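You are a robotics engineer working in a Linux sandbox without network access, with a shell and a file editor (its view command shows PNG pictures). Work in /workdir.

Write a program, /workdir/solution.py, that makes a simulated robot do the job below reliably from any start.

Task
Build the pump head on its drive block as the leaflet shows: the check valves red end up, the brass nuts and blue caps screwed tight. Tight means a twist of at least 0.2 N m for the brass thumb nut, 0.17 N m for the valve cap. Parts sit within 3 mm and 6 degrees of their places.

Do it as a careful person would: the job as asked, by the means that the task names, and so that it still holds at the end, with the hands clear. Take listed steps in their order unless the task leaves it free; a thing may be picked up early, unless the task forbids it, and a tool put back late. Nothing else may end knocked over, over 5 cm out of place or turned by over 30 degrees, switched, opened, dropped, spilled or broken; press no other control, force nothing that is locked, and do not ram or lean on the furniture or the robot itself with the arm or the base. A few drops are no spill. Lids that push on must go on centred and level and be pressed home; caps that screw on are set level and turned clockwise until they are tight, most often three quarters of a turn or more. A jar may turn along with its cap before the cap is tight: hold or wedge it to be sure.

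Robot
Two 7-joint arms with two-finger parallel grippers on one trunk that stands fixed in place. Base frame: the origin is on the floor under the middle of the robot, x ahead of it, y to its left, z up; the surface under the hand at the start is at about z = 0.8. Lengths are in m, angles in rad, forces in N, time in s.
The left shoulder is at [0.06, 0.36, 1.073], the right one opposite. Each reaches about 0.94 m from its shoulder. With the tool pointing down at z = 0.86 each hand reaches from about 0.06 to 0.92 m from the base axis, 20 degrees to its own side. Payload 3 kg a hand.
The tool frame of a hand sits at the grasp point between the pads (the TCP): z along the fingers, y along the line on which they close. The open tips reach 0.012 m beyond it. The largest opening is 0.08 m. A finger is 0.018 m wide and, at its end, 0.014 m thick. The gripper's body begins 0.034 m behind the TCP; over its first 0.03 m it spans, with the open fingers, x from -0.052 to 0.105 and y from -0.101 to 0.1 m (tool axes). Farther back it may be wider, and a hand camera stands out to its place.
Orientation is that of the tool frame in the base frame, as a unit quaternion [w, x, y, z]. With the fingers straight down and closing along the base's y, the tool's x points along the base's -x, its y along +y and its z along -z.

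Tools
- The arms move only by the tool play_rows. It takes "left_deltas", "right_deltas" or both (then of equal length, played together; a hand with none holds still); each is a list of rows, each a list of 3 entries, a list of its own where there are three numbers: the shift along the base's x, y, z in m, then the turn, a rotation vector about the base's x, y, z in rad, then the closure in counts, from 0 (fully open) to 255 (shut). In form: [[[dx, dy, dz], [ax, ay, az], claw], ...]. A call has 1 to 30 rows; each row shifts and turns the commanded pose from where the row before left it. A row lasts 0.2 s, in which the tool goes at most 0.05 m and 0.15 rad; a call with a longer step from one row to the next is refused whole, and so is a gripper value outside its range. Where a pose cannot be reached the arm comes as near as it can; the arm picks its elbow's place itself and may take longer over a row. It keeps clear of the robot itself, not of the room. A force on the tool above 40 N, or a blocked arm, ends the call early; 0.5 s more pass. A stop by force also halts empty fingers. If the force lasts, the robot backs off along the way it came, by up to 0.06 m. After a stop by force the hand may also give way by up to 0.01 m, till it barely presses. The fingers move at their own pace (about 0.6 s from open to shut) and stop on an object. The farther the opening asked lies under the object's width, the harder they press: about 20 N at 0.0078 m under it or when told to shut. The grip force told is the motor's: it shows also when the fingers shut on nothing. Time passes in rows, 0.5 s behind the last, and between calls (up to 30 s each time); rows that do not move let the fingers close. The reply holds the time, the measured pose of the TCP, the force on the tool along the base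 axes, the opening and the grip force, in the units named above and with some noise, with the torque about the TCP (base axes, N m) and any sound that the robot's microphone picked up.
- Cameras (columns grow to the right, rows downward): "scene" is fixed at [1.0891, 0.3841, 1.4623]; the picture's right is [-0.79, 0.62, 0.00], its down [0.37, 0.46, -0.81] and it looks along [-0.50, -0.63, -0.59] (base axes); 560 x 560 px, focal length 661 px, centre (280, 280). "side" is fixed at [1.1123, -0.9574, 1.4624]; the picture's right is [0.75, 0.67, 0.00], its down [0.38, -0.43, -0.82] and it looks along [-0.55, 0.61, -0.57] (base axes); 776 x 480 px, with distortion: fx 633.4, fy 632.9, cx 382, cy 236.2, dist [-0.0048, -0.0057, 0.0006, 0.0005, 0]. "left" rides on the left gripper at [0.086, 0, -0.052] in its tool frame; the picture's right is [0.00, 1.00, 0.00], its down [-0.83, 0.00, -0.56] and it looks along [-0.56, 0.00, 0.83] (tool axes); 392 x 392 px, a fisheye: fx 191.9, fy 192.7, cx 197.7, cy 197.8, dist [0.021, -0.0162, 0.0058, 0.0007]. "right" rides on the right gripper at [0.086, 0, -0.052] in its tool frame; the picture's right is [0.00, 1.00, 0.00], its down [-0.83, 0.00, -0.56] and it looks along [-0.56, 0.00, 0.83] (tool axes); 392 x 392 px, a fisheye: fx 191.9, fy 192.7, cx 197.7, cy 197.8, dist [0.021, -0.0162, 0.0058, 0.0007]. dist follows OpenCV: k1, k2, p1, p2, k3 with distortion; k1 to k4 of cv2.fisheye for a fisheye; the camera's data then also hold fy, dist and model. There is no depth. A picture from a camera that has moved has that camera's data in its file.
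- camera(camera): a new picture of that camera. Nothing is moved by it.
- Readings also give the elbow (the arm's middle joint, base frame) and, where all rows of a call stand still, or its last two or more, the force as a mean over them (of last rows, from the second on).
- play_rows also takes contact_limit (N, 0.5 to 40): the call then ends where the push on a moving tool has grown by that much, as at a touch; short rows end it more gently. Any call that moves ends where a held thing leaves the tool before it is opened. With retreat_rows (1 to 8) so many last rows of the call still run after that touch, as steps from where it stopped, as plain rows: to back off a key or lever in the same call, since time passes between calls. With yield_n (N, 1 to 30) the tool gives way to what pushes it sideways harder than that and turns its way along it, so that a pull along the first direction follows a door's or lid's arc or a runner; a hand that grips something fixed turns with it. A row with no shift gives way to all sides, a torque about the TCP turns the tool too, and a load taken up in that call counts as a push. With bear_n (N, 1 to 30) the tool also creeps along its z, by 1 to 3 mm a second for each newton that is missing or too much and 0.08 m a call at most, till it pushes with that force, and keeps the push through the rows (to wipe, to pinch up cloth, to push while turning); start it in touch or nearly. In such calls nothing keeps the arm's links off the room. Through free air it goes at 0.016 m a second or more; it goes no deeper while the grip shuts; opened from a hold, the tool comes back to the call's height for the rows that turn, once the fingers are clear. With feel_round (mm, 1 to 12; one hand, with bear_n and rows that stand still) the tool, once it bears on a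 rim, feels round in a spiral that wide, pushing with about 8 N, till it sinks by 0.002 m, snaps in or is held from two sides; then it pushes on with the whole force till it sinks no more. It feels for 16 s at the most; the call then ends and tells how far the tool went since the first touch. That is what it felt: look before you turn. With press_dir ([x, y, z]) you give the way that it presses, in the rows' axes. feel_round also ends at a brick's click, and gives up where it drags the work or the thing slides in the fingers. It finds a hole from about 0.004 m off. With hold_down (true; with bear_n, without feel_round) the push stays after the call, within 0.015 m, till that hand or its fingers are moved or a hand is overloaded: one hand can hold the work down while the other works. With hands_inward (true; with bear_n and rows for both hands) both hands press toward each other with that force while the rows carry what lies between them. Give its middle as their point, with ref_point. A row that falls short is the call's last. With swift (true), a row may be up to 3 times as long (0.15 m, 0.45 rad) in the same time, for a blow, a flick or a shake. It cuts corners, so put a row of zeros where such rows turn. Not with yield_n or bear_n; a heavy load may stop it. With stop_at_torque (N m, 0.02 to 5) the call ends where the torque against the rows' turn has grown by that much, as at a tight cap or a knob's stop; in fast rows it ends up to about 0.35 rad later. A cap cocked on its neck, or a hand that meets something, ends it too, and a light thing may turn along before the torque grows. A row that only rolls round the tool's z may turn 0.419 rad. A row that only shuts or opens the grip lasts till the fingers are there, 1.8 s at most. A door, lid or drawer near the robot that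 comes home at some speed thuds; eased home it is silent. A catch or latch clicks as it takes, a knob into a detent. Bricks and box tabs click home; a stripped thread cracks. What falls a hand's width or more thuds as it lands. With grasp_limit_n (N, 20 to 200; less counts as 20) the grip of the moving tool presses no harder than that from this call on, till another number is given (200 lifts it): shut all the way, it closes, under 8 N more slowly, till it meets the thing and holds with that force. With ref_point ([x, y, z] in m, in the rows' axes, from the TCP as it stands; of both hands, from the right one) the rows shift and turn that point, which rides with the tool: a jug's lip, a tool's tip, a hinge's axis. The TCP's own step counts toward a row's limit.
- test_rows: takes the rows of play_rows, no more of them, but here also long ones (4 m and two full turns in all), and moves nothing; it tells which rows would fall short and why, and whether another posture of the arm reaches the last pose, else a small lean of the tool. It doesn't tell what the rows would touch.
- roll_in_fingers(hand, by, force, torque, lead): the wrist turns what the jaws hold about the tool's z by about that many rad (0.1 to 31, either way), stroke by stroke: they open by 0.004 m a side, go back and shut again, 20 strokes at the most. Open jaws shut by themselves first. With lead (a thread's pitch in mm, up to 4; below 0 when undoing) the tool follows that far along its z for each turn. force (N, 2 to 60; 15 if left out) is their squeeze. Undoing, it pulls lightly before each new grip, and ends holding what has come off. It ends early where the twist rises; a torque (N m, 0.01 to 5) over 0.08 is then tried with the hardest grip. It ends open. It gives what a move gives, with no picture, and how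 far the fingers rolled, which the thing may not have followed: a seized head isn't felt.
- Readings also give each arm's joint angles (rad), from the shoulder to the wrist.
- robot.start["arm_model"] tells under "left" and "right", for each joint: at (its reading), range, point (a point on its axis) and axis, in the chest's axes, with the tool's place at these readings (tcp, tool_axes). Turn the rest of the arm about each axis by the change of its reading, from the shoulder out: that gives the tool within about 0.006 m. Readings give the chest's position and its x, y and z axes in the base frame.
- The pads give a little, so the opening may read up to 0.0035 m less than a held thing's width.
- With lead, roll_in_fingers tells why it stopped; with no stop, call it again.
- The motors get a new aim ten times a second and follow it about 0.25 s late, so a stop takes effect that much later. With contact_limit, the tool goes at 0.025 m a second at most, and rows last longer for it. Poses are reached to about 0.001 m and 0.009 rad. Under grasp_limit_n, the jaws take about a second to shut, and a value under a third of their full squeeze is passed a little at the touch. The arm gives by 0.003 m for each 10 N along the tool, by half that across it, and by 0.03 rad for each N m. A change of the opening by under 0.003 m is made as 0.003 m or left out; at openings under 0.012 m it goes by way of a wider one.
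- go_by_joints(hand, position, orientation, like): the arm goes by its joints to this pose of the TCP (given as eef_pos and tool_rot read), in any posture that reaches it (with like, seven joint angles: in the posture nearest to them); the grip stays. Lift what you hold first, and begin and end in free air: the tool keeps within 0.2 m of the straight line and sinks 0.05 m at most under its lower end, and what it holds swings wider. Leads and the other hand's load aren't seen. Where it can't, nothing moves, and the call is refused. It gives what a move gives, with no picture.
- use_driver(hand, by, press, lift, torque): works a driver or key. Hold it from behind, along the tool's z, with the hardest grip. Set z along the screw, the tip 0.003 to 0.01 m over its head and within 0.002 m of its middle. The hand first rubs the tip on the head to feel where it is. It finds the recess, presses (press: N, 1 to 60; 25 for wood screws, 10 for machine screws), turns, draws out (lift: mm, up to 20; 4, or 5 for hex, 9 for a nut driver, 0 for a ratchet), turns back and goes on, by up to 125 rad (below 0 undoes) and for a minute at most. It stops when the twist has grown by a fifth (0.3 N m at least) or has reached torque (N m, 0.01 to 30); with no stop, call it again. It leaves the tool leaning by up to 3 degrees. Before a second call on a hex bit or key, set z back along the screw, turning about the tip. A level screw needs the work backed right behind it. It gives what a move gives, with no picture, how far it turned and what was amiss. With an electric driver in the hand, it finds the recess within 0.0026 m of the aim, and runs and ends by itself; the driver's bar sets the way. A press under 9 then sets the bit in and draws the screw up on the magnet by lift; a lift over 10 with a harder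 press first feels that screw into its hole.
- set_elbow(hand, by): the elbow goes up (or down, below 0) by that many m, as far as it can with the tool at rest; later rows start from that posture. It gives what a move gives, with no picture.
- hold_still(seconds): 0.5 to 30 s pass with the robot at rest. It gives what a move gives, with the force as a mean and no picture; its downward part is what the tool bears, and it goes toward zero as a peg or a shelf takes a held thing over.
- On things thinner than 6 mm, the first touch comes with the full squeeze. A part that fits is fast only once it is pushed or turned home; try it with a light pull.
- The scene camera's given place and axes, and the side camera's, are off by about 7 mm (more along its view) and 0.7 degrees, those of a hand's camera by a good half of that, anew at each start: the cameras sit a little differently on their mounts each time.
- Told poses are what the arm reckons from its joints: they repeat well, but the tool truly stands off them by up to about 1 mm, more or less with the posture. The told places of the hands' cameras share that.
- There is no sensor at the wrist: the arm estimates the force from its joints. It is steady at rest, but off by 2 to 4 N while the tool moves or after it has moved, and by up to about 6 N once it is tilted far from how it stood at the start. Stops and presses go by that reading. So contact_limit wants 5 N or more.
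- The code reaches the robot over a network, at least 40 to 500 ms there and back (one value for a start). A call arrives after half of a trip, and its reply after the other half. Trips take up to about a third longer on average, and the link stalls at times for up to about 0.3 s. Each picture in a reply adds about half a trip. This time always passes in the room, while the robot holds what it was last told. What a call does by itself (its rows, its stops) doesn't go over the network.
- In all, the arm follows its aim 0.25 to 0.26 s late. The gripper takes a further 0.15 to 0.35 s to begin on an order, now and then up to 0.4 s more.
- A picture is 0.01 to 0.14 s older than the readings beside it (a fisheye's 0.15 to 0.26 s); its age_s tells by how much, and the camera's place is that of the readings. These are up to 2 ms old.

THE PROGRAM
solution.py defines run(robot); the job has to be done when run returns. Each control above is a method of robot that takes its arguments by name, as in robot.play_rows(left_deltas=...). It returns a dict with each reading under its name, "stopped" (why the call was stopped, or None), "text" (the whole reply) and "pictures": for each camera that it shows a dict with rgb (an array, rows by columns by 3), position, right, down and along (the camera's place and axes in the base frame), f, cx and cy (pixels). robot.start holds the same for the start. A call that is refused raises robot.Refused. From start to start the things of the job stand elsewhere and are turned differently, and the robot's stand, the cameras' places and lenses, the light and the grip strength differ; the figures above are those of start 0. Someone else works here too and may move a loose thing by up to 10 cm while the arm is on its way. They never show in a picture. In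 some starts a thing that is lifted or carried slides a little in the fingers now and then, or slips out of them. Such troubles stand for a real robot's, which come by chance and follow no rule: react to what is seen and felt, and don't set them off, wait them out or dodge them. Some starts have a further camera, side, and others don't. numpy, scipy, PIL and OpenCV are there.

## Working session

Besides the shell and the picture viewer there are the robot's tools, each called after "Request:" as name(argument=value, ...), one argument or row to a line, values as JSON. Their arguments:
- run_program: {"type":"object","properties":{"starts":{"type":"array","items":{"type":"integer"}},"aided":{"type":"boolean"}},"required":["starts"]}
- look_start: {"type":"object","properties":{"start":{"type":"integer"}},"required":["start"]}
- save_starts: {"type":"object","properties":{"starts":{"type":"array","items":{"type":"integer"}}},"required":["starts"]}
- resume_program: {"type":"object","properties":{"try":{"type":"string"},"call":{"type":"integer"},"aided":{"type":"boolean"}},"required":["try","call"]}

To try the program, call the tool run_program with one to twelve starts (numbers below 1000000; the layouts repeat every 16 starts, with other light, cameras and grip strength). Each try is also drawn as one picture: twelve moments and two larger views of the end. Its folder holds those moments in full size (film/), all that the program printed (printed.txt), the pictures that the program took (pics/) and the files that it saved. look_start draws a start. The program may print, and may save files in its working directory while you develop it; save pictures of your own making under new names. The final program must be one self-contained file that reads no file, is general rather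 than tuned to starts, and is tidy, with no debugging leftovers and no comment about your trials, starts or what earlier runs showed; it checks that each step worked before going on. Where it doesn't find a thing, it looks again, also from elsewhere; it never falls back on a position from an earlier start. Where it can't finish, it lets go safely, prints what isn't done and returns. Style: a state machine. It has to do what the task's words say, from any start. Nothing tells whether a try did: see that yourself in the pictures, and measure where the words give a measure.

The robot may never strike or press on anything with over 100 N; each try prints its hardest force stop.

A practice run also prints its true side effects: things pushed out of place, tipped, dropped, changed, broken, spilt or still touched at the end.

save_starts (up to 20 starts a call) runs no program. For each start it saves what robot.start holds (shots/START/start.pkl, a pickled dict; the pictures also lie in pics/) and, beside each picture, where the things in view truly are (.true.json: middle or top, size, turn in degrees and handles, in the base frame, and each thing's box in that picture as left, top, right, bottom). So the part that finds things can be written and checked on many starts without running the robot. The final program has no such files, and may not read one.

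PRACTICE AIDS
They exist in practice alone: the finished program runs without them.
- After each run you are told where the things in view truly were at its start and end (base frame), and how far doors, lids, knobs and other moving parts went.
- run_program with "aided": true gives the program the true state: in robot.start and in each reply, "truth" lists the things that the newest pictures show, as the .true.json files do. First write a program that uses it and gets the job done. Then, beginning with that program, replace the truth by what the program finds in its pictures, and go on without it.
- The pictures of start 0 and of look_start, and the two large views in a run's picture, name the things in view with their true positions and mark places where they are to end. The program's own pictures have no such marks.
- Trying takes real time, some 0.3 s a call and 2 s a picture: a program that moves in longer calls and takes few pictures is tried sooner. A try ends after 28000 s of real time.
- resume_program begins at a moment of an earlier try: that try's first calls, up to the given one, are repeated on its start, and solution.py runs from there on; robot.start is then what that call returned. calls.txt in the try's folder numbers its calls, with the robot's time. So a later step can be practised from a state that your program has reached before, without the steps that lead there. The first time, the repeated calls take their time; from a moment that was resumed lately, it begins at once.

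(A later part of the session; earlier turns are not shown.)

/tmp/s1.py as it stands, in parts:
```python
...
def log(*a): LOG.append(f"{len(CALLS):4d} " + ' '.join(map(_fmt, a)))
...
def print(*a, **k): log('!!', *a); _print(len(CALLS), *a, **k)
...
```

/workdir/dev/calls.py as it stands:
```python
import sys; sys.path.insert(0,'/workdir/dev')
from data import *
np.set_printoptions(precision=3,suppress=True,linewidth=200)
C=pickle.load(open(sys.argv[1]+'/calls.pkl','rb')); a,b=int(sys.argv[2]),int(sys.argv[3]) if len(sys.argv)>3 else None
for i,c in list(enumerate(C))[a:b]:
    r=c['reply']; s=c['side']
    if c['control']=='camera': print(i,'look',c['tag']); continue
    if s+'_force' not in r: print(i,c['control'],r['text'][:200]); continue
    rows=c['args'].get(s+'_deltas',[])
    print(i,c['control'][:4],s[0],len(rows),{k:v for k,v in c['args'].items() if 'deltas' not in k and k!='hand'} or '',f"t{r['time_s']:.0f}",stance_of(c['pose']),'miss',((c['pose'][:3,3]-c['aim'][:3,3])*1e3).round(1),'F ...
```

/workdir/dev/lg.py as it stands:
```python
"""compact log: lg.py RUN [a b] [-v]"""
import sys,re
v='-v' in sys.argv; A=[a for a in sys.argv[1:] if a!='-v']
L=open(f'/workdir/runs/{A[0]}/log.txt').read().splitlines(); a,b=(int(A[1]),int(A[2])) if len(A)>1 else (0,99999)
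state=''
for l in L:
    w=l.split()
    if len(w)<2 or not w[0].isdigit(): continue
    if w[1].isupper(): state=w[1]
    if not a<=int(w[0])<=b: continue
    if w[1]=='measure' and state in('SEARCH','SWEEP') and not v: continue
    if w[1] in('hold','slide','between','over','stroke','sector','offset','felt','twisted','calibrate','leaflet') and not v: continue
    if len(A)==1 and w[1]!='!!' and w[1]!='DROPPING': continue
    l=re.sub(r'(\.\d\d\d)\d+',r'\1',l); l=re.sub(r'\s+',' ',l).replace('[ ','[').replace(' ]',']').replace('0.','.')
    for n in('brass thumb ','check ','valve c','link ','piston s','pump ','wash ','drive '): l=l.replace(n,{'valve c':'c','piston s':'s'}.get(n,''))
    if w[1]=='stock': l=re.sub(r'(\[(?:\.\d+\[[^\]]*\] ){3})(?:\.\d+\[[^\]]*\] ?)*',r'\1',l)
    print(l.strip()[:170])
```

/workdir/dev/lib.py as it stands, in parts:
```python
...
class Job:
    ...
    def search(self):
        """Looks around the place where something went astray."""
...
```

View /workdir/v/a.png

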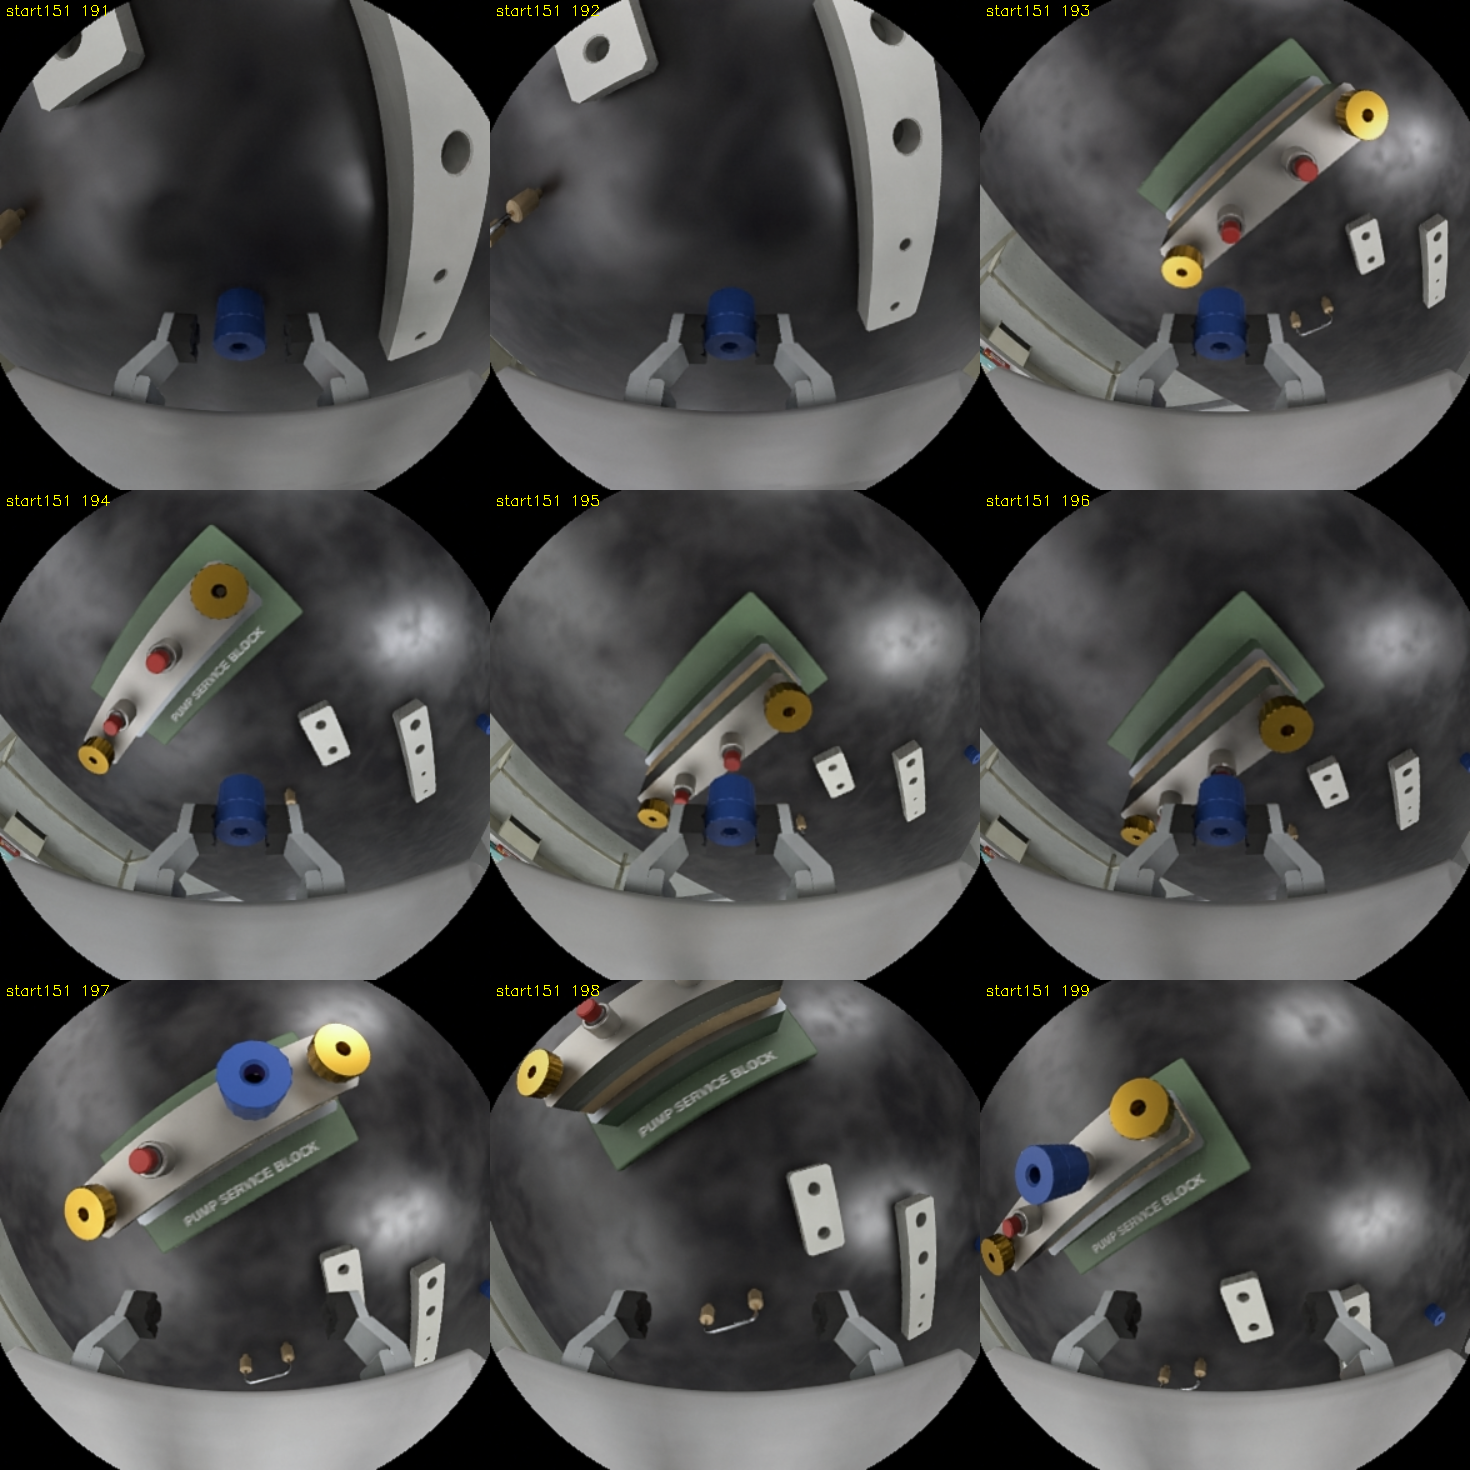

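```bash
cd /workdir && cat src/35_scene.py src/30_find.py
```

```text
# ---------------------------------------------------------------------------- what is known

STOCK = {PISTON_HOLDER: 1, VALVE_HOLDER: 1, PLATE: 1, HEAD: 1, CAP: 2, NUT: 2, LINK: 1, SEAL: 2,
         VALVE: 2, PISTON: 2}
POCKETS = {PISTON: (PISTON_HOLDER, (-0.075, -0.03, 0.03, 0.075)),
           VALVE: (VALVE_HOLDER, (-0.02, 0.02))}
POCKET_FLOOR = 0.006
FLAT_ON_BENCH = np.array([0.01, 0.01, 0.00001, 0.0001, 0.0001, 0.2])
MEASURED = np.array([0.0005, 0.0005, 0.00001, 0.0001, 0.0001, 0.001])
CLOSE_UP = np.array([0.003, 0.003, 0.0005, 0.002, 0.002, 0.05])
FAINT, SEEN, SURE = 0.32, 0.42, 0.6  # ratings: worth a try when all else fails, seen, beyond doubt
NOTHING = np.zeros((0, 3))


def overlap(a, b):
    """Whether two things claim the same room: the core of the smaller lies within the larger."""
    small, large = sorted((a, b), key=lambda thing: thing.shape.radius)
    if norm(small.middle - large.middle) > small.shape.radius + large.shape.radius:
        return False
    return large.contains(apply(small.pose, small.shape.core), -0.0015)


def around(point, distance):
    return point[:2] - distance, point[:2] + distance


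def within(area, point, margin=0.0):
    return (area[0] - margin < point[:2]).all() and (point[:2] < area[1] + margin).all()


def find_leaflet(views, area):
    finds = ranked(Find(support(thing, best_views(thing, views, [])), thing)
                   for _, thing in spot(LEAFLET, Chart(views, area), 5, reach=10))
    note("leaflet", finds)
    if not finds or finds[0].merit < 0.55:
        raise Trouble("the leaflet is not to be seen")
    return finds[0].thing


class Scene:
    """The things that have been found, with their poses."""

    def __init__(self):
        self.things = []
        self.astray = set()  # the kinds of which one has been lost from sight
        self.illusions = []  # finds that did not bear a closer look
        self.least = SEEN  # the rating from which a fallen part counts as seen

    def all_of(self, shape):
        return [thing for thing in self.things if thing.shape is shape]

    @property
    def block(self):
        return self.all_of(BLOCK)[0]

    @property
    def leaflet(self):
        return self.all_of(LEAFLET)[0]

    def missing(self):
        return [shape for shape in STOCK if len(self.all_of(shape)) < STOCK[shape]]

    def others(self, *things):
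        return [thing for thing in self.things if thing not in things and not thing.held]

    def forget(self, thing):
        self.things.remove(thing)
        self.astray.add(thing.shape)

    def cloud(self, *but):
        return np.vstack([NOTHING] + [thing.cloud() for thing in self.others(*but)])

    def move(self, thing, pose):
        """Notes a new pose.  The fitted parts go along with the block."""
        for part in self.things:
            if part.fitted and thing.shape is BLOCK:
                part.pose = pose @ inverse(thing.pose) @ part.pose
        thing.pose = pose

    def measure(self, thing, views, spread=CLOSE_UP):
        """Refines a thing's pose.  Tells whether the views show it there."""
        shifts = [0 * UP] + [0.004 * way for way in heading(np.arange(6)) if spread[0] > 0.002]
        merit, found = ranked(try_guess(thing.shape, nudged(thing.pose, shift), views, self.others(thing), spread, 5.0)
                              for shift in shifts)[0]
        note("measure", thing, found, merit, views)
        seen = merit > (self.least if thing.tilt > 0.05 else SEEN)
        if seen:
            self.move(thing, levelled(found, thing.pose))
        return seen

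    def calibrate(self, block, views, spread=FLAT_ON_BENCH):
        """Corrects the cameras' mounts on the block.  Tells whether the views then agree.

        The fit starts once from the corrections so far, and once afresh.
        """
        mounts = list(dict.fromkeys(view.mount for view in views))
        before = np.array([mount.error for mount in mounts])
        best = SEEN, block.pose, before
        for errors in (before, 0 * before):
            for mount, error in zip(mounts, errors):
                mount.set_error(error)
            trial = Thing(BLOCK, upright(*block.pose[:2, 3], BENCH, yaw_of(block.pose)))
            for reach in (9, 4):
                fit([trial], views, spread, reach, self.others(block), calibrate=True)
            merit = rating(trial, views, self.others(block))
            note("calibrate", merit, trial, views)
            if merit > best[0]:
                best = merit, trial.pose, [mount.error for mount in mounts]
        merit, pose, errors = best
        for mount, error in zip(mounts, errors):
            mount.set_error(error)
        self.move(block, pose)
        return merit > SEEN

    def find_landmarks(self, views):
        """Finds the block and the leaflet, and roughly calibrates the cameras."""
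        self.things = []
        finds = ranked(spot(BLOCK, Chart(views, WORK_AREA), 3, reach=8))
        block = next((thing for _, thing in finds if self.calibrate(thing, views)), None)
        if block is None:
            raise Trouble("the drive block is not to be seen")
        self.things = [block, find_leaflet(views, WORK_AREA)]

    def follow_block(self, views):
        """Finds the block again, near where it was."""
        block, before = self.block, self.block.pose
        finds = ranked(spot(BLOCK, Chart(views, around(block.middle, 0.25)), 3, reach=6))
        note("block", finds)
        for _, found in finds:
            turned = found.pose[:3, 0] @ before[:3, 0] < 0
            self.move(block, found.pose @ upright(0, 0, 0, math.pi * turned))
            if self.measure(block, views):
                return
        self.move(block, before)

    def check_stock(self, views, area):
        """Follows the block if it has been moved, and forgets loose things that are gone."""
        for thing in self.others(self.leaflet):
            if thing.fitted or not within(area, thing.middle) or not best_views(thing, views, self.others()):
                continue
            if self.measure(thing, views):
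                continue
            if thing.shape is BLOCK:
                self.follow_block(views)
            else:
                self.forget(thing)

    def in_pockets(self, shape, views):
        holder, pockets = POCKETS.get(shape, (None, ()))
        for thing, x in itertools.product(self.all_of(holder), pockets):
            guess = thing.pose @ frame((x, 0, POCKET_FLOOR))
            merit, found = try_guess(shape, guess, views, self.others(), CLOSE_UP)
            yield Find(merit, Thing(shape, levelled(found, guess)))

    def plausible(self, thing):
        """Whether a thing would be free of the others, and at rest on the bench or against them."""
        others = [other for other in self.others()
                  if norm(other.middle - thing.middle) < other.shape.radius + thing.shape.radius]
        if any(overlap(thing, other) for other in others):
            return False
        if thing.floor < BENCH + 0.005 and not thing.leans:
            return True
        return any(other.contains(thing.cloud() - 0.002 * UP, 0.003) for other in others)

    def charts_for_falls(self, views, area):
        """Charts of the bench and of the flat tops on it, wherever a falling part can land."""
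        yield Chart(views, area, [self.leaflet])
        for thing in self.others(self.leaflet):
            if thing.tilt < 0.1 and within(area, thing.middle, thing.shape.radius):
                for box in (solid for solid in thing.shape.solids if isinstance(solid, Box)):
                    points = apply(thing.pose, box.cloud())
                    low, high = points.min(0), points.max(0)
                    yield Chart(views, (low[:2] - 0.04, high[:2] + 0.04), [self.leaflet], high[2])

    def fallen(self, shape, views, area):
        """The finds of a part that may have fallen: lying flat or, where none is sure, leaning."""
        charts, known = list(self.charts_for_falls(views, area)), self.all_of(shape)
        finds = [find for chart in charts for tilt in shape.tilts
                 for find in spot(shape, chart, STOCK[shape] + 2, shape.laid(tilt), admit=self.plausible)]
        if sum(merit > SURE for merit, _ in finds) < STOCK[shape] - len(known):
            finds += [find for chart in charts if chart.floor < BENCH + 0.017 for rest in shape.leanings()
                      for find in spot(shape, chart, 2, rest, admit=self.plausible)]
        return finds

    def take_stock(self, views, area):
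        """Looks in the views for what is missing, the larger things first."""
        bench = Chart(views, area, [self.block, self.leaflet])
        for shape in self.missing():
            fell = shape in self.astray and len(shape.tilts) > 1
            finds = (self.fallen(shape, views, area) if fell
                     else spot(shape, bench, STOCK[shape] + 2, admit=self.plausible))
            finds = ranked(self.discounted(*find) for find in [*finds, *self.in_pockets(shape, views)])
            note("stock", shape, finds)
            for merit, found in finds:
                known = self.all_of(shape)
                if merit > (self.least if fell else SEEN) and len(known) < STOCK[shape] and not any(
                        overlap(found, thing) for thing in known):
                    found.doubtful = fell
                    self.things.append(found)

    def discounted(self, merit, thing):
        doubts = sum(other.shape is thing.shape and overlap(other, thing) for other in self.illusions)
        return Find(merit * 0.75 ** doubts, thing)


# ---------------------------------------------------------------------------- finding things

CELL = 0.002
LEVEL = 0.006
WORK_AREA = (np.array([0.24, -0.8]), np.array([1.12, 0.8]))
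Mark = namedtuple("Mark", "kind points weights")
Find = namedtuple("Find", "merit thing")


class Chart:
    """Maps of an area from above, at any height over a floor, fused from several views."""
    MESH = 8

    def __init__(self, views, area, blockers=(), floor=BENCH):
        low, high = area
        self.views, self.low, self.blockers, self.floor = views, low, blockers, floor
        self.size = np.ceil((high - low) / CELL / self.MESH).astype(int)
        knots = np.moveaxis(np.indices(self.size), 0, -1) * self.MESH + (self.MESH - 1) / 2
        self.knots = low + knots * CELL
        self.layers = {}

    def sightings(self, height):
        """For each view: the window that it covers, the pixel of each cell there, and its weight."""
        points = np.dstack([self.knots, np.full(self.size, self.floor + height)]).reshape(-1, 3)
        for view in self.views:
            away = norm(points - view.eye)
            weight = (view.eye[2] - self.floor - height) / away ** 3 * view.shows(points) * (away < 0.62)
            for blocker in self.blockers:
                weight[blocker.hides(points, view.eye, 0.006)] = 0
            weight = np.maximum(weight, 0).reshape(self.size).astype(np.float32)
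            x, y, wide, high = cv2.boundingRect((weight > 0).astype(np.uint8))
            if wide:
                window = np.s_[y:y + high, x:x + wide]
                pixels = view.project(points.reshape(*self.size, 3)[window]).astype(np.float32)
                yield (view, np.s_[y * self.MESH:(y + high) * self.MESH, x * self.MESH:(x + wide) * self.MESH],
                       *(cv2.resize(a, None, fx=self.MESH, fy=self.MESH) for a in (pixels, weight[window])))

    def layer(self, kind, level, stride):
        """The likeness to a paint, or the edges as complex numbers at twice their normal's angle."""
        if (kind, level, stride) not in self.layers:
            total = np.zeros(self.size * self.MESH, np.complex64 if kind == "edges" else np.float32)
            weights = np.full(total.shape, 0.5, np.float32)
            for view, window, pixels, weight in self.sightings(level * LEVEL):
                values = cv2.remap(view.picture.map(kind), pixels, None, cv2.INTER_LINEAR)
                if kind == "edges":
                    uu, uv, vv = cv2.split(values)
                    by_x, by_y = np.gradient(pixels, axis=(0, 1))
                    u, v = np.moveaxis(by_x + 1j * by_y, -1, 0)
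                    field = uu * u * u + 2 * uv * u * v + vv * v * v
                    values = field / (np.abs(field) + 1e-6) * (uu + vv) / (uu + vv + 60)
                total[window] += weight * values
                weights[window] += weight
            rows, columns = self.size * self.MESH // stride
            cells = (total / weights)[:rows * stride, :columns * stride]
            self.layers[kind, level, stride] = cells.reshape(rows, stride, columns, stride).mean((1, 3))
        return self.layers[kind, level, stride]

    def peaks(self, marks, turns, stride, count):
        """The places and turns in which marks agree best with the maps, as (score, x, y, turn)."""
        border = math.ceil(max(norm(mark.points[:, :2]).max() for mark in marks) / CELL / stride)
        rows, columns = self.size * self.MESH // stride
        padded = {}

        def shifted(kind, point):
            key = kind, round(point[2] / LEVEL)
            if key not in padded:
                padded[key] = np.pad(self.layer(*key, stride), border)
            i, j = np.rint(point[:2] / CELL / stride).astype(int) + border
            return padded[key][i:i + rows, j:j + columns]

        best, best_turn = np.zeros((2, rows, columns), np.float32)
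        for turn in turns:
            score = np.zeros((rows, columns), np.float32)
            for kind, points, weights in marks:
                weights = np.conj(weights * np.exp(2j * turn)) if kind == "edges" else weights
                for point, weight in zip(apply(upright(0, 0, 0, turn), points), weights.tolist()):
                    score += (weight * shifted(kind, point)).real
            best_turn[score > best] = turn
            best = np.maximum(best, score)
        tops = np.argwhere((best == cv2.dilate(best, np.ones((9, 9)))) & (best > 0.15))
        tops = sorted(tops, key=lambda top: -best[tuple(top)])[:count]
        return [(best[tuple(top)], *(self.low + (top * stride + (stride - 1) / 2) * CELL),
                 best_turn[tuple(top)]) for top in tops]


def edge_mark(shape, rest):
    """The outlines of a shape in a resting pose, as they show from above."""
    points, along, _, _ = shape.outline(apply(inverse(rest), apply(rest, shape.middle) + UP))
    along = along @ rest[:3, :3].T
    kept = thinned(np.flatnonzero(np.abs(along[:, 2]) < 0.7), 90)
    return Mark("edges", apply(rest, points[kept]), -(unit(along[kept, :2]) @ [1, 1j]) ** 2 / len(kept))


def top_of(solids, pose):
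    return max(apply(pose @ solid.place, solid.cloud())[:, 2].max() for solid in solids)


def shows_paint(shape, pose):
    """Whether a shape has a colour to go by.  A standing piston shows too little of its own."""
    return shape.colour is not None and (shape is not PISTON or pose[2, 2] < 0.8)


def paint_mark(shape, pose):
    """Points within the paint of a shape, as it shows from above, and points close around it."""
    if shape is LEAFLET:
        sheet = grid_of(np.linspace(-0.23, 0.23, 11), (-0.13, -0.1, -0.06, 0, 0.08), [0])
        ahead = np.linspace((-0.19, -0.115, 0), (0.19, -0.115, 0), 9)
        local = np.vstack([apply(shape.painted[0].place, sheet), ahead])
        points, within = apply(pose, local), (np.abs(local[:, 0]) < 0.2) & (local[:, 2] > 0)
    else:
        top, middle = top_of(shape.painted, pose), apply(pose, shape.middle)
        steps = np.arange(-shape.radius - 0.008, shape.radius + 0.008, 0.0015)
        points = grid_of(middle[0] + steps, middle[1] + steps, [middle[2] - shape.radius])
        local, eye = apply(inverse(pose), points), apply(inverse(pose), middle + 100 * UP)
        within, close, about = (shape.hides(local, eye, grown, shape.painted)
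                                for grown in (-0.001, 0.003, 0.006))
        covers = [solid for solid in shape.solids if top_of([solid], pose) > top + 0.02]
        within &= ~shape.hides(local, eye, 0.0, covers)
        kept = np.append(thinned(np.flatnonzero(within), 40),
                         thinned(np.flatnonzero(about & ~close), 30))
        points, within = points[kept], within[kept]
        points[:, 2] = top - 0.004
    return Mark(shape.colour, points, np.where(within, 1 / within.sum(), -0.7 / (~within).sum()))


def best_views(thing, views, blockers):
    """The views that show a thing from nearest by."""
    points = thinned(thing.cloud(), 20)
    worth = {view: in_sight(points, view, blockers, thing).mean() / norm(thing.middle - view.eye)
             for view in views}
    best = sorted(views, key=worth.get, reverse=True)[:8 if thing.shape is LEAFLET else 4]
    return [view for view in best if worth[view] > 0]


def paint_share(thing, views, blockers):
    """How well a thing's place in the views has its colour, against its surroundings."""
    kind, points, signs = paint_mark(thing.shape, thing.pose)
    total, weights = np.zeros(len(points)), np.full(len(points), 0.3)
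    for view in views:
        weight = in_sight(points, view, blockers, thing) / norm(points - view.eye) ** 2
        total += weight * sample(view.picture.map(kind), view.project(points))
        weights += weight
    within = signs > 0
    seen = (weights[within] > 1).mean()
    return max(0.0, total / weights @ np.where(within, signs / max(seen, 0.25), signs))


def rating(thing, views, blockers):
    """From 0 to 1, how well the views show a thing at its pose, by its outline and its colour."""
    edges = support(thing, views, blockers)
    if not shows_paint(thing.shape, thing.pose):
        return edges
    return (edges ** 2 * paint_share(thing, views, blockers)) ** (1 / 3)


def levelled(thing, pose):
    """The pose, slid and turned on its support to where the thing has been measured."""
    middle = apply(pose, thing.shape.middle)
    return nudged(pose, (thing.middle - middle) * [1, 1, 0], turn_between(pose, thing.pose) * UP, middle)


def try_guess(shape, pose, views, blockers, spread=ON_BENCH, reach=4.0):
    """Refines a guess at a thing's pose on the views, and rates it."""
    thing = Thing(shape, pose)
    views = best_views(thing, views, blockers)
    if views:
        fit([thing], views, spread, reach, blockers)
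    if not views or abs((thing.middle - apply(pose, shape.middle))[2]) > 0.0003 + 5 * spread[2]:
        return Find(0.0, thing)
    return Find(rating(thing, views, blockers), thing)


def refined(guess, chart, reach):
    """The find that comes of a guess: flat on the chart's floor, or else in any pose near it."""
    if not guess.leans and abs(math.sin(2 * guess.tilt)) < 0.01:
        merit, thing = try_guess(guess.shape, guess.pose, chart.views, chart.blockers, ON_BENCH, reach)
        return Find(merit, Thing(guess.shape, levelled(thing, guess.pose)))
    merit, thing = try_guess(guess.shape, guess.pose, chart.views, chart.blockers, TUMBLED, reach + 2)
    sunk = max(0.0, BENCH - thing.floor)
    return Find(0.9 * merit * (sunk < 0.005), Thing(guess.shape, nudged(thing.pose, sunk * UP)))


def spot(shape, chart, count, rest=np.eye(4), reach=4.0, admit=lambda thing: True):
    """The likeliest places of a shape in a resting pose on the chart's floor, each refined and rated."""
    standing = abs(rest[2, 2]) > 0.999
    marks = [edge_mark(shape, rest)] + ([paint_mark(shape, rest)] if shows_paint(shape, rest) else [])
    extent = norm(marks[0].points[:, :2]).max()
    stride = 1 + int(extent / 0.06)
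    circle = math.pi if standing and shape is not LEAFLET else math.tau
    steps = 1 if standing and shape.is_round else math.ceil(circle * extent / (1.5 * stride * CELL))
    sectors = 1 if standing else 8 if extent < 0.025 else 2
    finds = []
    for turns in np.array_split(np.arange(steps) * circle / steps, sectors):
        peaks = ((score, Thing(shape, upright(x, y, chart.floor, turn) @ rest))
                 for score, x, y, turn in chart.peaks(marks, turns, stride, 8 * count))
        for score, guess in itertools.islice((peak for peak in peaks if admit(peak[1])), count):
            merit, thing = refined(guess, chart, reach)
            if admit(thing):
                finds.append(Find((merit ** 3 * score / len(marks)) ** 0.25, thing))
    return finds


def ranked(finds):
    return sorted(finds, key=lambda find: -find.merit)
```

```bash
cd /workdir && export OMP_NUM_THREADS=1; timeout 100 python dev/lg.py 042_start153 385 470 -v | cut -c1-200;  timeout 100 python dev/calls.py runs/042_start153 402 418 | cut -c1-240; echo; timeout 100 python dev/calls.py runs/042_start144 634 652 q | cut -c1-260; echo; timeout 100 python dev/calls.py runs/042_start147 862 878 q | cut -c1-260
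```

```text
387 measure nut [.8 -.4 -.4] merit .79 [#123 #124 #125]
387 PICK t697 nut@[.580 -.180 .8]/-.0
393 between sup .70 #126
396 hold [-.28 -.2 -.49] sup .83 w .024 [#127]
396 slide .83 [.2 . -.2] [. . .]
396 CARRY t709 nut@[.580 -.180 .825]/.2
398 hold [-.3 -. -.5] sup .82 w .024 [#128]
398 slide .82 [.2 . -.2] [. . .]
400 hold [-.29 -.01 -.51] sup .82 w .024 [#129]
400 slide .82 [.2 . -.2] [-. . .]
402 hold [-.29 -.01 -.5] sup .78 w .024 [#130]
402 slide .79 [.2 . -.2] [. -. .]
402 measure block [.5 .4 .4] merit .77 [#128 #129 #130]
402 INSERT t720 nut@[.682 -.286 .930]/3.3
406 hold [.5 .01 .95] sup .75 w .024 [#131]
406 slide .76 [-.5 -. .5] [-. . -.]
408 insert .104 2.800
409 felt .104 -1.100
410 felt .103 -1.300
411 felt .103 -.300
412 felt .103 -.900
412 !! insert: the nut does not go in
412 RECOVER t747 nut@[.682 -.285 .903]/2.1
412 SET_DOWN t747 nut@[.682 -.285 .903]/2.1 right [.581 -.18 .816 -2.094 -. .] spot (array([.8 , -.32, .8]), .0, array([.8 , -.32, .82, -1.27, -. , .]))
417 PLAN t760 nut@[.919 -.185 .8]/-.0
417 APPROACH t760 nut@[.8 -.32 .8]/47.1 right [.8 -.32 .816 3.44 . .] spot None
424 measure nut [2.1 -1.4 -.3] merit .78 [#132 #133 #134]
424 PICK t773 nut@[.802 -.321 .8]/47.1
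432 between sup .79 #135
435 hold [-.01 -.19 -.01] sup .81 w .024 [#136]
435 slide .81 [-. . .] [. . .]
435 CARRY t788 nut@[.801 -.321 .824]/46.9
437 hold [-.02 .04 -.04] sup .83 w .024 [#137]
437 slide .83 [. . -.] [-. . -.]
439 hold [.78 .27 1.52] sup .73 w .024 [#138]
439 slide .83 [-.8 -.3 1.] [. -.2 .]
441 hold [.1 -.09 .14] sup .16 w .024 [#139]
441 slide .77 [-.1 .1 2.4] [-. -.1 -.]
441 !! the nut has slid in the fingers
441 measure block [-1.6 -.5 .4] merit .77 [#137 #138 #139]
441 INSERT t797 nut@[.682 -.286 .927]/93.2
445 hold [-.01 -.02 .] sup .77 w .024 [#140]
445 slide .77 [-. -. .] [. . .]
446 insert .102 1.600
446 LET_GO t804 nut@[.680 -.285 .902]/92.7
448 INSPECT t807 nut@[.68 -.285 .901]/92.5
456 measure block [-.3 -.1 .3] merit .76 [#141 #142 #143]
456 seated .773 [.000 .000 .006] [#141 #142 #143]
456 SCREW t818 nut@[.679 -.286 .902]/92.7
456 sector 2.545 5.545 [.679 -.286 .912] .006
461 stroke .200
466 stroke .300
402 play r 5 {'contact_limit': 7} t723 [ 0.682 -0.286  0.925 -2.036  0.001  0.006] miss [  0.1  -0.1 -21. ] F [-1.0, 0.0, -0.9] w 0.0248 q  
403 play r 1  t724 [ 0.682 -0.286  0.925 -2.036  0.     0.004] miss [-0.3 -0.6  0.2] F [-0.9, 0.1, -1.0] w 0.0248 q  
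404 play r 2  t725 [ 0.683 -0.285  0.925 -2.036 -0.001 -0.002] miss [ 0.5  0.7 -0.3] F [-1.4, 0.9, -1.1] w 0.0248 q  
405 look insert
406 play r 3 {'contact_limit': 7} t727 [ 0.683 -0.285  0.92  -2.036 -0.001 -0.002] miss [ 0.1  0.1 -5. ] F [-1.5, 1.1, -0.9] w 0.0248 q  stopped in row 3 (right hand): the force on the tool changed by as much as was asked; the 
407 play r 2 {'contact_limit': 7} t728 [ 0.683 -0.285  0.92  -2.036 -0.001 -0.002] miss [0. 0. 0.] F [-2.6, 0.7, 2.8] w 0.0248 q  
408 play r 3 {'bear_n': 8, 'press_dir': [0, 0, -1], 'feel_round': 3} t733 [ 0.683 -0.286  0.92  -2.036 -0.007  0.004] miss [ 0.  -0.   2.2] F [-0.9, 1.6, -1.1] w 0.0248 q  stopped in row 3 (right hand): it sank and bears again, or is held f
409 play r 3 {'bear_n': 8, 'press_dir': [0, 0, -1], 'feel_round': 3} t738 [ 0.682 -0.286  0.92  -2.043 -0.012  0.007] miss [-0.1  0.  -0.1] F [0.7, 2.3, -1.3] w 0.0248 q  stopped in row 3 (right hand): it sank and bears again, or is held fr
410 play r 3 {'bear_n': 8, 'press_dir': [0, 0, -1], 'feel_round': 3} t742 [ 0.682 -0.286  0.92  -2.049 -0.018  0.013] miss [ 0.  -0.1 -0.1] F [-0.7, 2.2, -0.3] w 0.0248 q  stopped in row 3 (right hand): it sank and bears again, or is held f
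411 play r 3 {'bear_n': 8, 'press_dir': [0, 0, -1], 'feel_round': 3} t747 [ 0.682 -0.286  0.92  -2.057 -0.026  0.015] miss [-0.1  0.  -0.1] F [-0.2, 2.9, -0.9] w 0.0248 q  stopped in row 3 (right hand): it sank and bears again, or is held f
412 play r 20  t752 [ 0.799 -0.32   0.836 -1.277 -0.001  0.004] miss [116.7 -34.3 -83.3] F [-0.7, 0.7, 0.0] w 0.0248 q  
413 play r 12 {'contact_limit': 6} t755 [ 0.8   -0.32   0.823 -1.277 -0.001  0.004] miss [  0.6  -0.3 -13.3] F [0.7, 0.8, -0.6] w 0.0248 q  stopped in row 11 (right hand): the force on the tool changed by as much as was asked; the
414 play r 5 {'contact_limit': 6} t757 [ 0.8   -0.32   0.823 -1.267  0.005 -0.004] miss [0.  0.5 0. ] F [0.0, 1.8, 0.1] w 0.0248 q  stopped in row 4 (right hand): the force on the tool changed by as much as was asked; the 
415 play r 1  t758 [ 0.8   -0.32   0.823 -1.267  0.005 -0.004] miss [0.  0.  0.1] F [0.0, 2.0, 0.1] w 0.0418 q  
416 play r 6  t760 [ 0.8   -0.32   0.873 -1.267  0.006 -0.001] miss [-0.6 -0.5 50.2] F [-0.7, 0.2, 0.3] w 0.0418 q  
417 play r 1  t762 [ 0.8   -0.32   0.873 -1.267  0.005 -0.004] miss [-0.6 -0.5  0.1] F [-0.8, 0.3, 0.1] w 0.0797 q  

634 play r 1  t903 [ 0.615 -0.211  0.934 -0.592  0.004  0.001] miss [ 0.5 -0.8 -0.2] F [1.8, -0.1, -3.0] w 0.016 q [-0.13  0.28  0.4   2.12 -0.15  0.78 -2.18] 
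635 play r 1  t903 [ 0.615 -0.211  0.934 -0.592  0.004  0.001] miss [ 0.4 -0.8 -0.2] F [1.9, -0.1, -3.1] w 0.016 q [-0.13  0.28  0.4   2.12 -0.15  0.78 -2.18] 
636 play r 2  t904 [ 0.615 -0.211  0.934 -0.59  -0.007 -0.004] miss [0.  0.4 0.2] F [0.1, 1.3, -3.0] w 0.016 q [-0.13  0.28  0.4   2.11 -0.15  0.79 -2.18] 
637 play r 2  t905 [ 0.614 -0.21   0.933 -0.595  0.003  0.003] miss [-0.6  0.5 -0.5] F [0.7, 1.0, -3.1] w 0.016 q [-0.13  0.27  0.4   2.12 -0.15  0.77 -2.18] 
638 play r 2  t906 [ 0.614 -0.21   0.934 -0.587  0.003  0.003] miss [-0.1 -0.1  0.7] F [0.8, 1.0, -2.5] w 0.016 q [-0.13  0.27  0.4   2.12 -0.15  0.77 -2.19] 
639 play r 1  t907 [ 0.614 -0.21   0.931 -0.587  0.003  0.003] miss [-0.1  0.1 -3.2] F [1.1, 0.6, -2.1] w 0.016 q [-0.13  0.28  0.4   2.12 -0.16  0.77 -2.18] 
640 play r 1  t908 [ 0.614 -0.21   0.927 -0.587  0.003  0.003] miss [-0.1  0.2 -3.3] F [0.5, 0.7, -2.0] w 0.016 q [-0.13  0.29  0.4   2.12 -0.16  0.76 -2.18] 
641 play r 1  t908 [ 0.615 -0.21   0.925 -0.587  0.003  0.003] miss [ 0.1  0.5 -1.2] F [-1.3, 0.8, 3.0] w 0.0164 q [-0.13  0.29  0.4   2.12 -0.16  0.76 -2.18] 
642 play r 1  t909 [ 0.615 -0.21   0.925 -0.587  0.004  0.001] miss [0.2 0.6 2.3] F [-3.1, 0.2, 8.9] w 0.0168 q [-0.13  0.29  0.4   2.12 -0.17  0.76 -2.18] 
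643 play r 1  t910 [ 0.615 -0.21   0.925 -0.587  0.008  0.002] miss [0.2 0.6 6. ] F [-3.3, 0.6, 16.5] w 0.0168 q [-0.12  0.29  0.4   2.12 -0.17  0.75 -2.18] 
644 play r 1  t911 [ 0.615 -0.21   0.925 -0.587  0.008  0.002] miss [0.9 0.9 9.6] F [-5.3, -0.2, 22.8] w 0.0168 q [-0.12  0.29  0.4   2.12 -0.17  0.76 -2.17] 
645 play r 1  t912 [ 0.615 -0.21   0.925 -0.587  0.009  0.005] miss [ 1.5  0.9 12.5] F [-2.3, -0.3, 24.5] w 0.0168 q [-0.12  0.29  0.4   2.12 -0.17  0.75 -2.17] 
646 play r 18  t916 [ 0.615 -0.218  0.925 -1.643  0.006 -0.003] miss [ 2.8 -7.2 13.5] F [0.3, -0.8, -0.6] w 0.016 q [ 0.01  0.27  0.25  2.12 -0.1   0.76 -1.18] stopped in row 18 (right hand): the force on the tool passed its limit at 40 N (the readin
647 play r 6  t917 [ 0.615 -0.219  0.975 -1.646  0.006  0.   ] miss [ 0.  -0.5 49.5] F [1.2, 1.3, -3.0] w 0.016 q [ 0.    0.19  0.26  2.09 -0.07  0.87 -1.2 ] 
648 play r 1  t919 [ 0.615 -0.219  0.975 -1.646  0.006  0.   ] miss [ 0.1 -0.5 -0.5] F [1.2, 1.3, -3.1] w 0.08 q [ 0.    0.19  0.26  2.09 -0.07  0.87 -1.2 ] 
649 play r 6  t921 [ 0.619 -0.143  0.924 -1.653  0.295  0.004] miss [  4.4  75.  -51.1] F [0.1, -0.1, -1.1] w 0.08 q [ 0.22  0.42  0.23  1.88 -0.41  1.04 -0.8 ] 
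650 look search
651 play r 5  t922 [ 0.675 -0.086  0.924 -1.653  0.295  0.004] miss [55.4 57.4 -0.6] F [-0.4, 0.6, -3.3] w 0.08 q [ 0.3   0.64  0.23  1.52 -0.42  1.19 -0.8 ] 

862 play r 1  t1703 [ 0.633 -0.129  0.933 -0.474 -0.006  0.001] miss [-0.9  1.9 -0.4] F [0.1, 0.4, -1.4] w 0.0174 q [ 0.26  0.37  0.13  1.94 -0.06  0.84 -2.25] 
863 play r 1  t1704 [ 0.633 -0.129  0.934 -0.474 -0.004 -0.001] miss [ 1.2 -0.4 -0.2] F [0.1, 0.4, -1.5] w 0.0174 q [ 0.26  0.37  0.13  1.94 -0.06  0.84 -2.25] 
864 play r 1  t1705 [ 0.633 -0.129  0.934 -0.474 -0.004 -0.001] miss [ 1.2 -0.4 -0.2] F [0.1, 0.3, -1.4] w 0.0174 q [ 0.26  0.37  0.13  1.94 -0.06  0.84 -2.25] 
865 play r 2  t1706 [ 0.631 -0.128  0.935 -0.47   0.002  0.   ] miss [-1.1  0.2  1. ] F [1.2, 0.5, -1.8] w 0.0174 q [ 0.26  0.36  0.13  1.95 -0.06  0.83 -2.24] 
866 play r 1  t1708 [ 0.631 -0.128  0.93  -0.47   0.002  0.   ] miss [-0.1  0.1 -3.9] F [0.2, 1.0, 0.0] w 0.0174 q [ 0.26  0.37  0.13  1.95 -0.07  0.82 -2.24] 
867 play r 1  t1709 [ 0.631 -0.128  0.927 -0.47   0.002  0.   ] miss [-0.1  0.1 -3.3] F [1.4, 2.0, 0.3] w 0.0174 q [ 0.26  0.38  0.13  1.95 -0.07  0.82 -2.24] 
868 play r 1  t1710 [ 0.632 -0.128  0.926 -0.47   0.004  0.001] miss [ 0.1  0.1 -0.7] F [0.1, 0.7, 6.0] w 0.0174 q [ 0.26  0.38  0.13  1.95 -0.07  0.81 -2.24] 
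869 play r 1  t1711 [ 0.632 -0.128  0.926 -0.47   0.004  0.001] miss [0.1 0.2 2.9] F [-1.9, -0.4, 11.4] w 0.0176 q [ 0.26  0.38  0.13  1.95 -0.07  0.81 -2.24] 
870 play r 1  t1712 [ 0.632 -0.128  0.926 -0.47   0.006 -0.001] miss [0.3 0.2 6.5] F [-0.2, -0.6, 18.0] w 0.0178 q [ 0.26  0.38  0.13  1.95 -0.07  0.81 -2.24] 
871 play r 1  t1713 [ 0.632 -0.128  0.926 -0.47   0.006 -0.001] miss [ 0.8  0.3 10.2] F [-1.6, -1.2, 22.0] w 0.0178 q [ 0.26  0.38  0.13  1.95 -0.07  0.81 -2.24] 
872 play r 1  t1714 [ 0.632 -0.128  0.926 -0.47   0.01   0.002] miss [ 1.1  0.5 12.6] F [-0.3, 0.0, 25.1] w 0.0178 q [ 0.26  0.38  0.13  1.95 -0.07  0.81 -2.24] 
873 play r 18  t1719 [ 0.633 -0.135  0.926 -1.663  0.001 -0.001] miss [ 2.5 -6.  13.7] F [1.8, 2.7, -1.1] w 0.0147 q [ 0.41  0.37 -0.04  1.96  0.02  0.82 -1.12] stopped in row 18 (right hand): the force on the tool passed its limit at 41 N (the readin
874 play r 6  t1721 [ 0.633 -0.136  0.975 -1.667  0.003  0.   ] miss [ 0.8 -1.2 49.6] F [0.8, 2.8, -0.4] w 0.0147 q [ 0.41  0.3  -0.04  1.92  0.01  0.92 -1.11] 
875 play r 1  t1723 [ 0.633 -0.136  0.975 -1.666  0.003  0.   ] miss [ 0.7 -1.1 -0.5] F [0.8, 2.7, -0.5] w 0.08 q [ 0.41  0.3  -0.04  1.92  0.01  0.92 -1.11] 
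876 play r 6  t1726 [ 0.639 -0.062  0.924 -1.667  0.297  0.004] miss [  6.1  72.4 -51.5] F [1.2, 1.7, -0.3] w 0.08 q [ 0.59  0.56 -0.06  1.63 -0.23  1.14 -0.82] 
877 look search
```

```bash
cd /workdir && cat > /tmp/hs.py <<'E'
import re,glob,collections,numpy as np
np.set_printoptions(precision=2,suppress=True,linewidth=200)
num=lambda s:np.array([float(x) for x in re.findall(r'-?\d+\.?\d*(?:e-?\d+)?',s)])
rows=collections.defaultdict(list)
for f in sorted(glob.glob('runs/04[12]_*/log.txt')+glob.glob('runs/03[5-9]_*/log.txt')):
    part=None; seq=None
    for l in open(f):
        w=l.split()
        if len(w)<2: continue
        if w[1]=='PICK':
            part=re.search(r't\d+ (.*?)@',l).group(1); seq=dict(run=f[5:17],call=w[0],v=[],slid=False,ins=None); rows[part].append(seq)
        elif w[1]=='hold' and seq:
            m=re.search(r'\[(.*?)\] sup ([\d.]+)',l); h=num(m.group(1)); sup=float(m.group(2))
        elif w[1]=='slide' and seq:
            m=re.search(r'slide ([\d.]+) \[(.*?)\]',l); seq['v'].append((h+num(m.group(2)),sup,float(m.group(1))))
        elif w[1]=='!!' and seq and ('slid' in l or 'turned' in l): seq['slid']=True
        elif w[1]=='insert' and seq: seq['ins']=float(w[2])
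for p,S in rows.items():
    S=[s for s in S if len(s['v'])>=5 and not s['slid']]
    first=np.array([s['v'][0][0] for s in S]); d=np.array([[v[0][2]-s['v'][0][0][2] for v in s['v'][1:5]] for s in S])
    print(p,len(S),'first z',np.percentile(first[:,2],[0,5,50,95,100]),'later-first',np.percentile(d,[0,1,5,50,95,99,100]))
    for s,dd in zip(S,d):
        if abs(dd).max()>0.7: print('    ',s['run'],s['call'],np.array([v[0][2] for v in s['v']]),np.array([v[2] for v in s['v']]),'ins',s['ins'])
E
timeout 100 python /tmp/hs.py
```

```text
piston 48 first z [-1.09 -0.79 -0.17  0.73  0.94] later-first [-0.82 -0.51 -0.3   0.06  1.15  2.24  4.83]
     041_start128 309 [0.08 0.89 0.8  1.19 1.02] [0.63 0.64 0.61 0.62 0.62] ins 0.0365
     041_start130 198 [-0.25  0.05  0.29  0.5  -0.22] [0.69 0.68 0.69 0.68 0.68] ins 0.0359
     042_start144 133 [-0.15 -0.18 -0.18 -0.04  2.08] [0.67 0.65 0.67 0.67 0.64] ins 0.0353
     042_start145 141 [-0.29  0.74  0.64  0.77  0.63] [0.59 0.6  0.6  0.52 0.59] ins 0.0356
     042_start148 134 [-0.8   0.1   0.1   0.12 -0.13] [0.69 0.66 0.63 0.62 0.62] ins 0.0359
     042_start150 98 [-0.61 -0.94 -1.01 -0.94  4.22] [0.59 0.72 0.71 0.69 0.5 ] ins 0.0369
     042_start150 157 [ 0.12 -0.43 -0.18 -0.23 -0.7 ] [0.67 0.67 0.58 0.64 0.66] ins 0.0358
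     042_start151 100 [-0.63 -0.57 -0.57 -0.46  0.65] [0.67 0.61 0.66 0.56 0.56] ins 0.0362
     042_start151 137 [-0.21 -0.22  1.08  1.07  1.  ] [0.72 0.68 0.72 0.64 0.6 ] ins 0.036
     042_start152 94 [0.94 3.11 3.03 3.2  3.18] [0.61 0.65 0.59 0.67 0.42] ins 0.0367
     042_start155 133 [-1.09 -0.18 -0.18 -0.19 -0.19] [0.69 0.63 0.69 0.64 0.5 ] ins 0.0363
wash plate 23 first z [-1.06 -1.04 -0.69 -0.22 -0.21] later-first [-0.2  -0.17 -0.1   0.01  0.14  0.16  0.18]
piston seal 46 first z [-0.91 -0.79 -0.34  0.74  6.7 ] later-first [-7.34 -7.32 -0.39 -0.01  0.47  1.87  1.97]
     041_start140 233 [-0.29  1.68  1.51  1.63  1.57] [0.68 0.62 0.63 0.62 0.54] ins 0.0699
     042_start148 207 [ 6.7  -0.64  2.46 -0.62 -0.63] [0.24 0.61 0.22 0.58 0.59] ins 0.0682
     042_start152 245 [0.31 1.65 1.54 1.51 1.73] [0.69 0.53 0.61 0.47 0.49] ins 0.0695
pump head 23 first z [-0.19 -0.16  0.25  0.6   0.98] later-first [-0.33 -0.27 -0.21  0.    0.15  0.2   0.25]
brass thumb nut 44 first z [-0.85 -0.69 -0.31  0.09  0.22] later-first [-0.25 -0.24 -0.13 -0.01  0.09  0.18  2.14]
     042_start153 387 [-0.69 -0.7  -0.71 -0.7   1.45] [0.83 0.82 0.82 0.79 0.76] ins 0.104
check valve 46 first z [-0.91 -0.59 -0.11  0.79  3.03] later-first [-3.85 -3.81 -0.38  0.02  0.37  1.39  1.49]
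     041_start142 853 [-0.04  1.45  1.34  1.42  1.26] [0.55 0.69 0.58 0.62 0.53] ins 0.0982
     041_start143 836 [ 3.03 -0.76 -0.79 -0.78 -0.82] [0.29 0.43 0.5  0.44 0.52] ins 0.0977
     042_start155 1009 [ 0.52  0.26 -0.41  0.33  0.42] [0.62 0.57 0.52 0.55 0.55] ins 0.0978
valve cap 45 first z [-1.04 -0.69 -0.21  0.22  0.32] later-first [-0.33 -0.32 -0.25 -0.02  0.23  2.37  2.52]
     041_start143 1079 [-0.3   0.7   0.72  0.72  0.76] [0.69 0.66 0.67 0.68 0.62] ins 0.1097
     042_start151 883 [-0.62 -0.42  1.9   1.79  1.74] [0.65 0.67 0.68 0.64 0.64] ins 0.1108
link capillary 18 first z [-0.56 -0.47 -0.09  0.35  0.71] later-first [-0.3  -0.29 -0.22  0.06  0.47  0.56  0.56]
```

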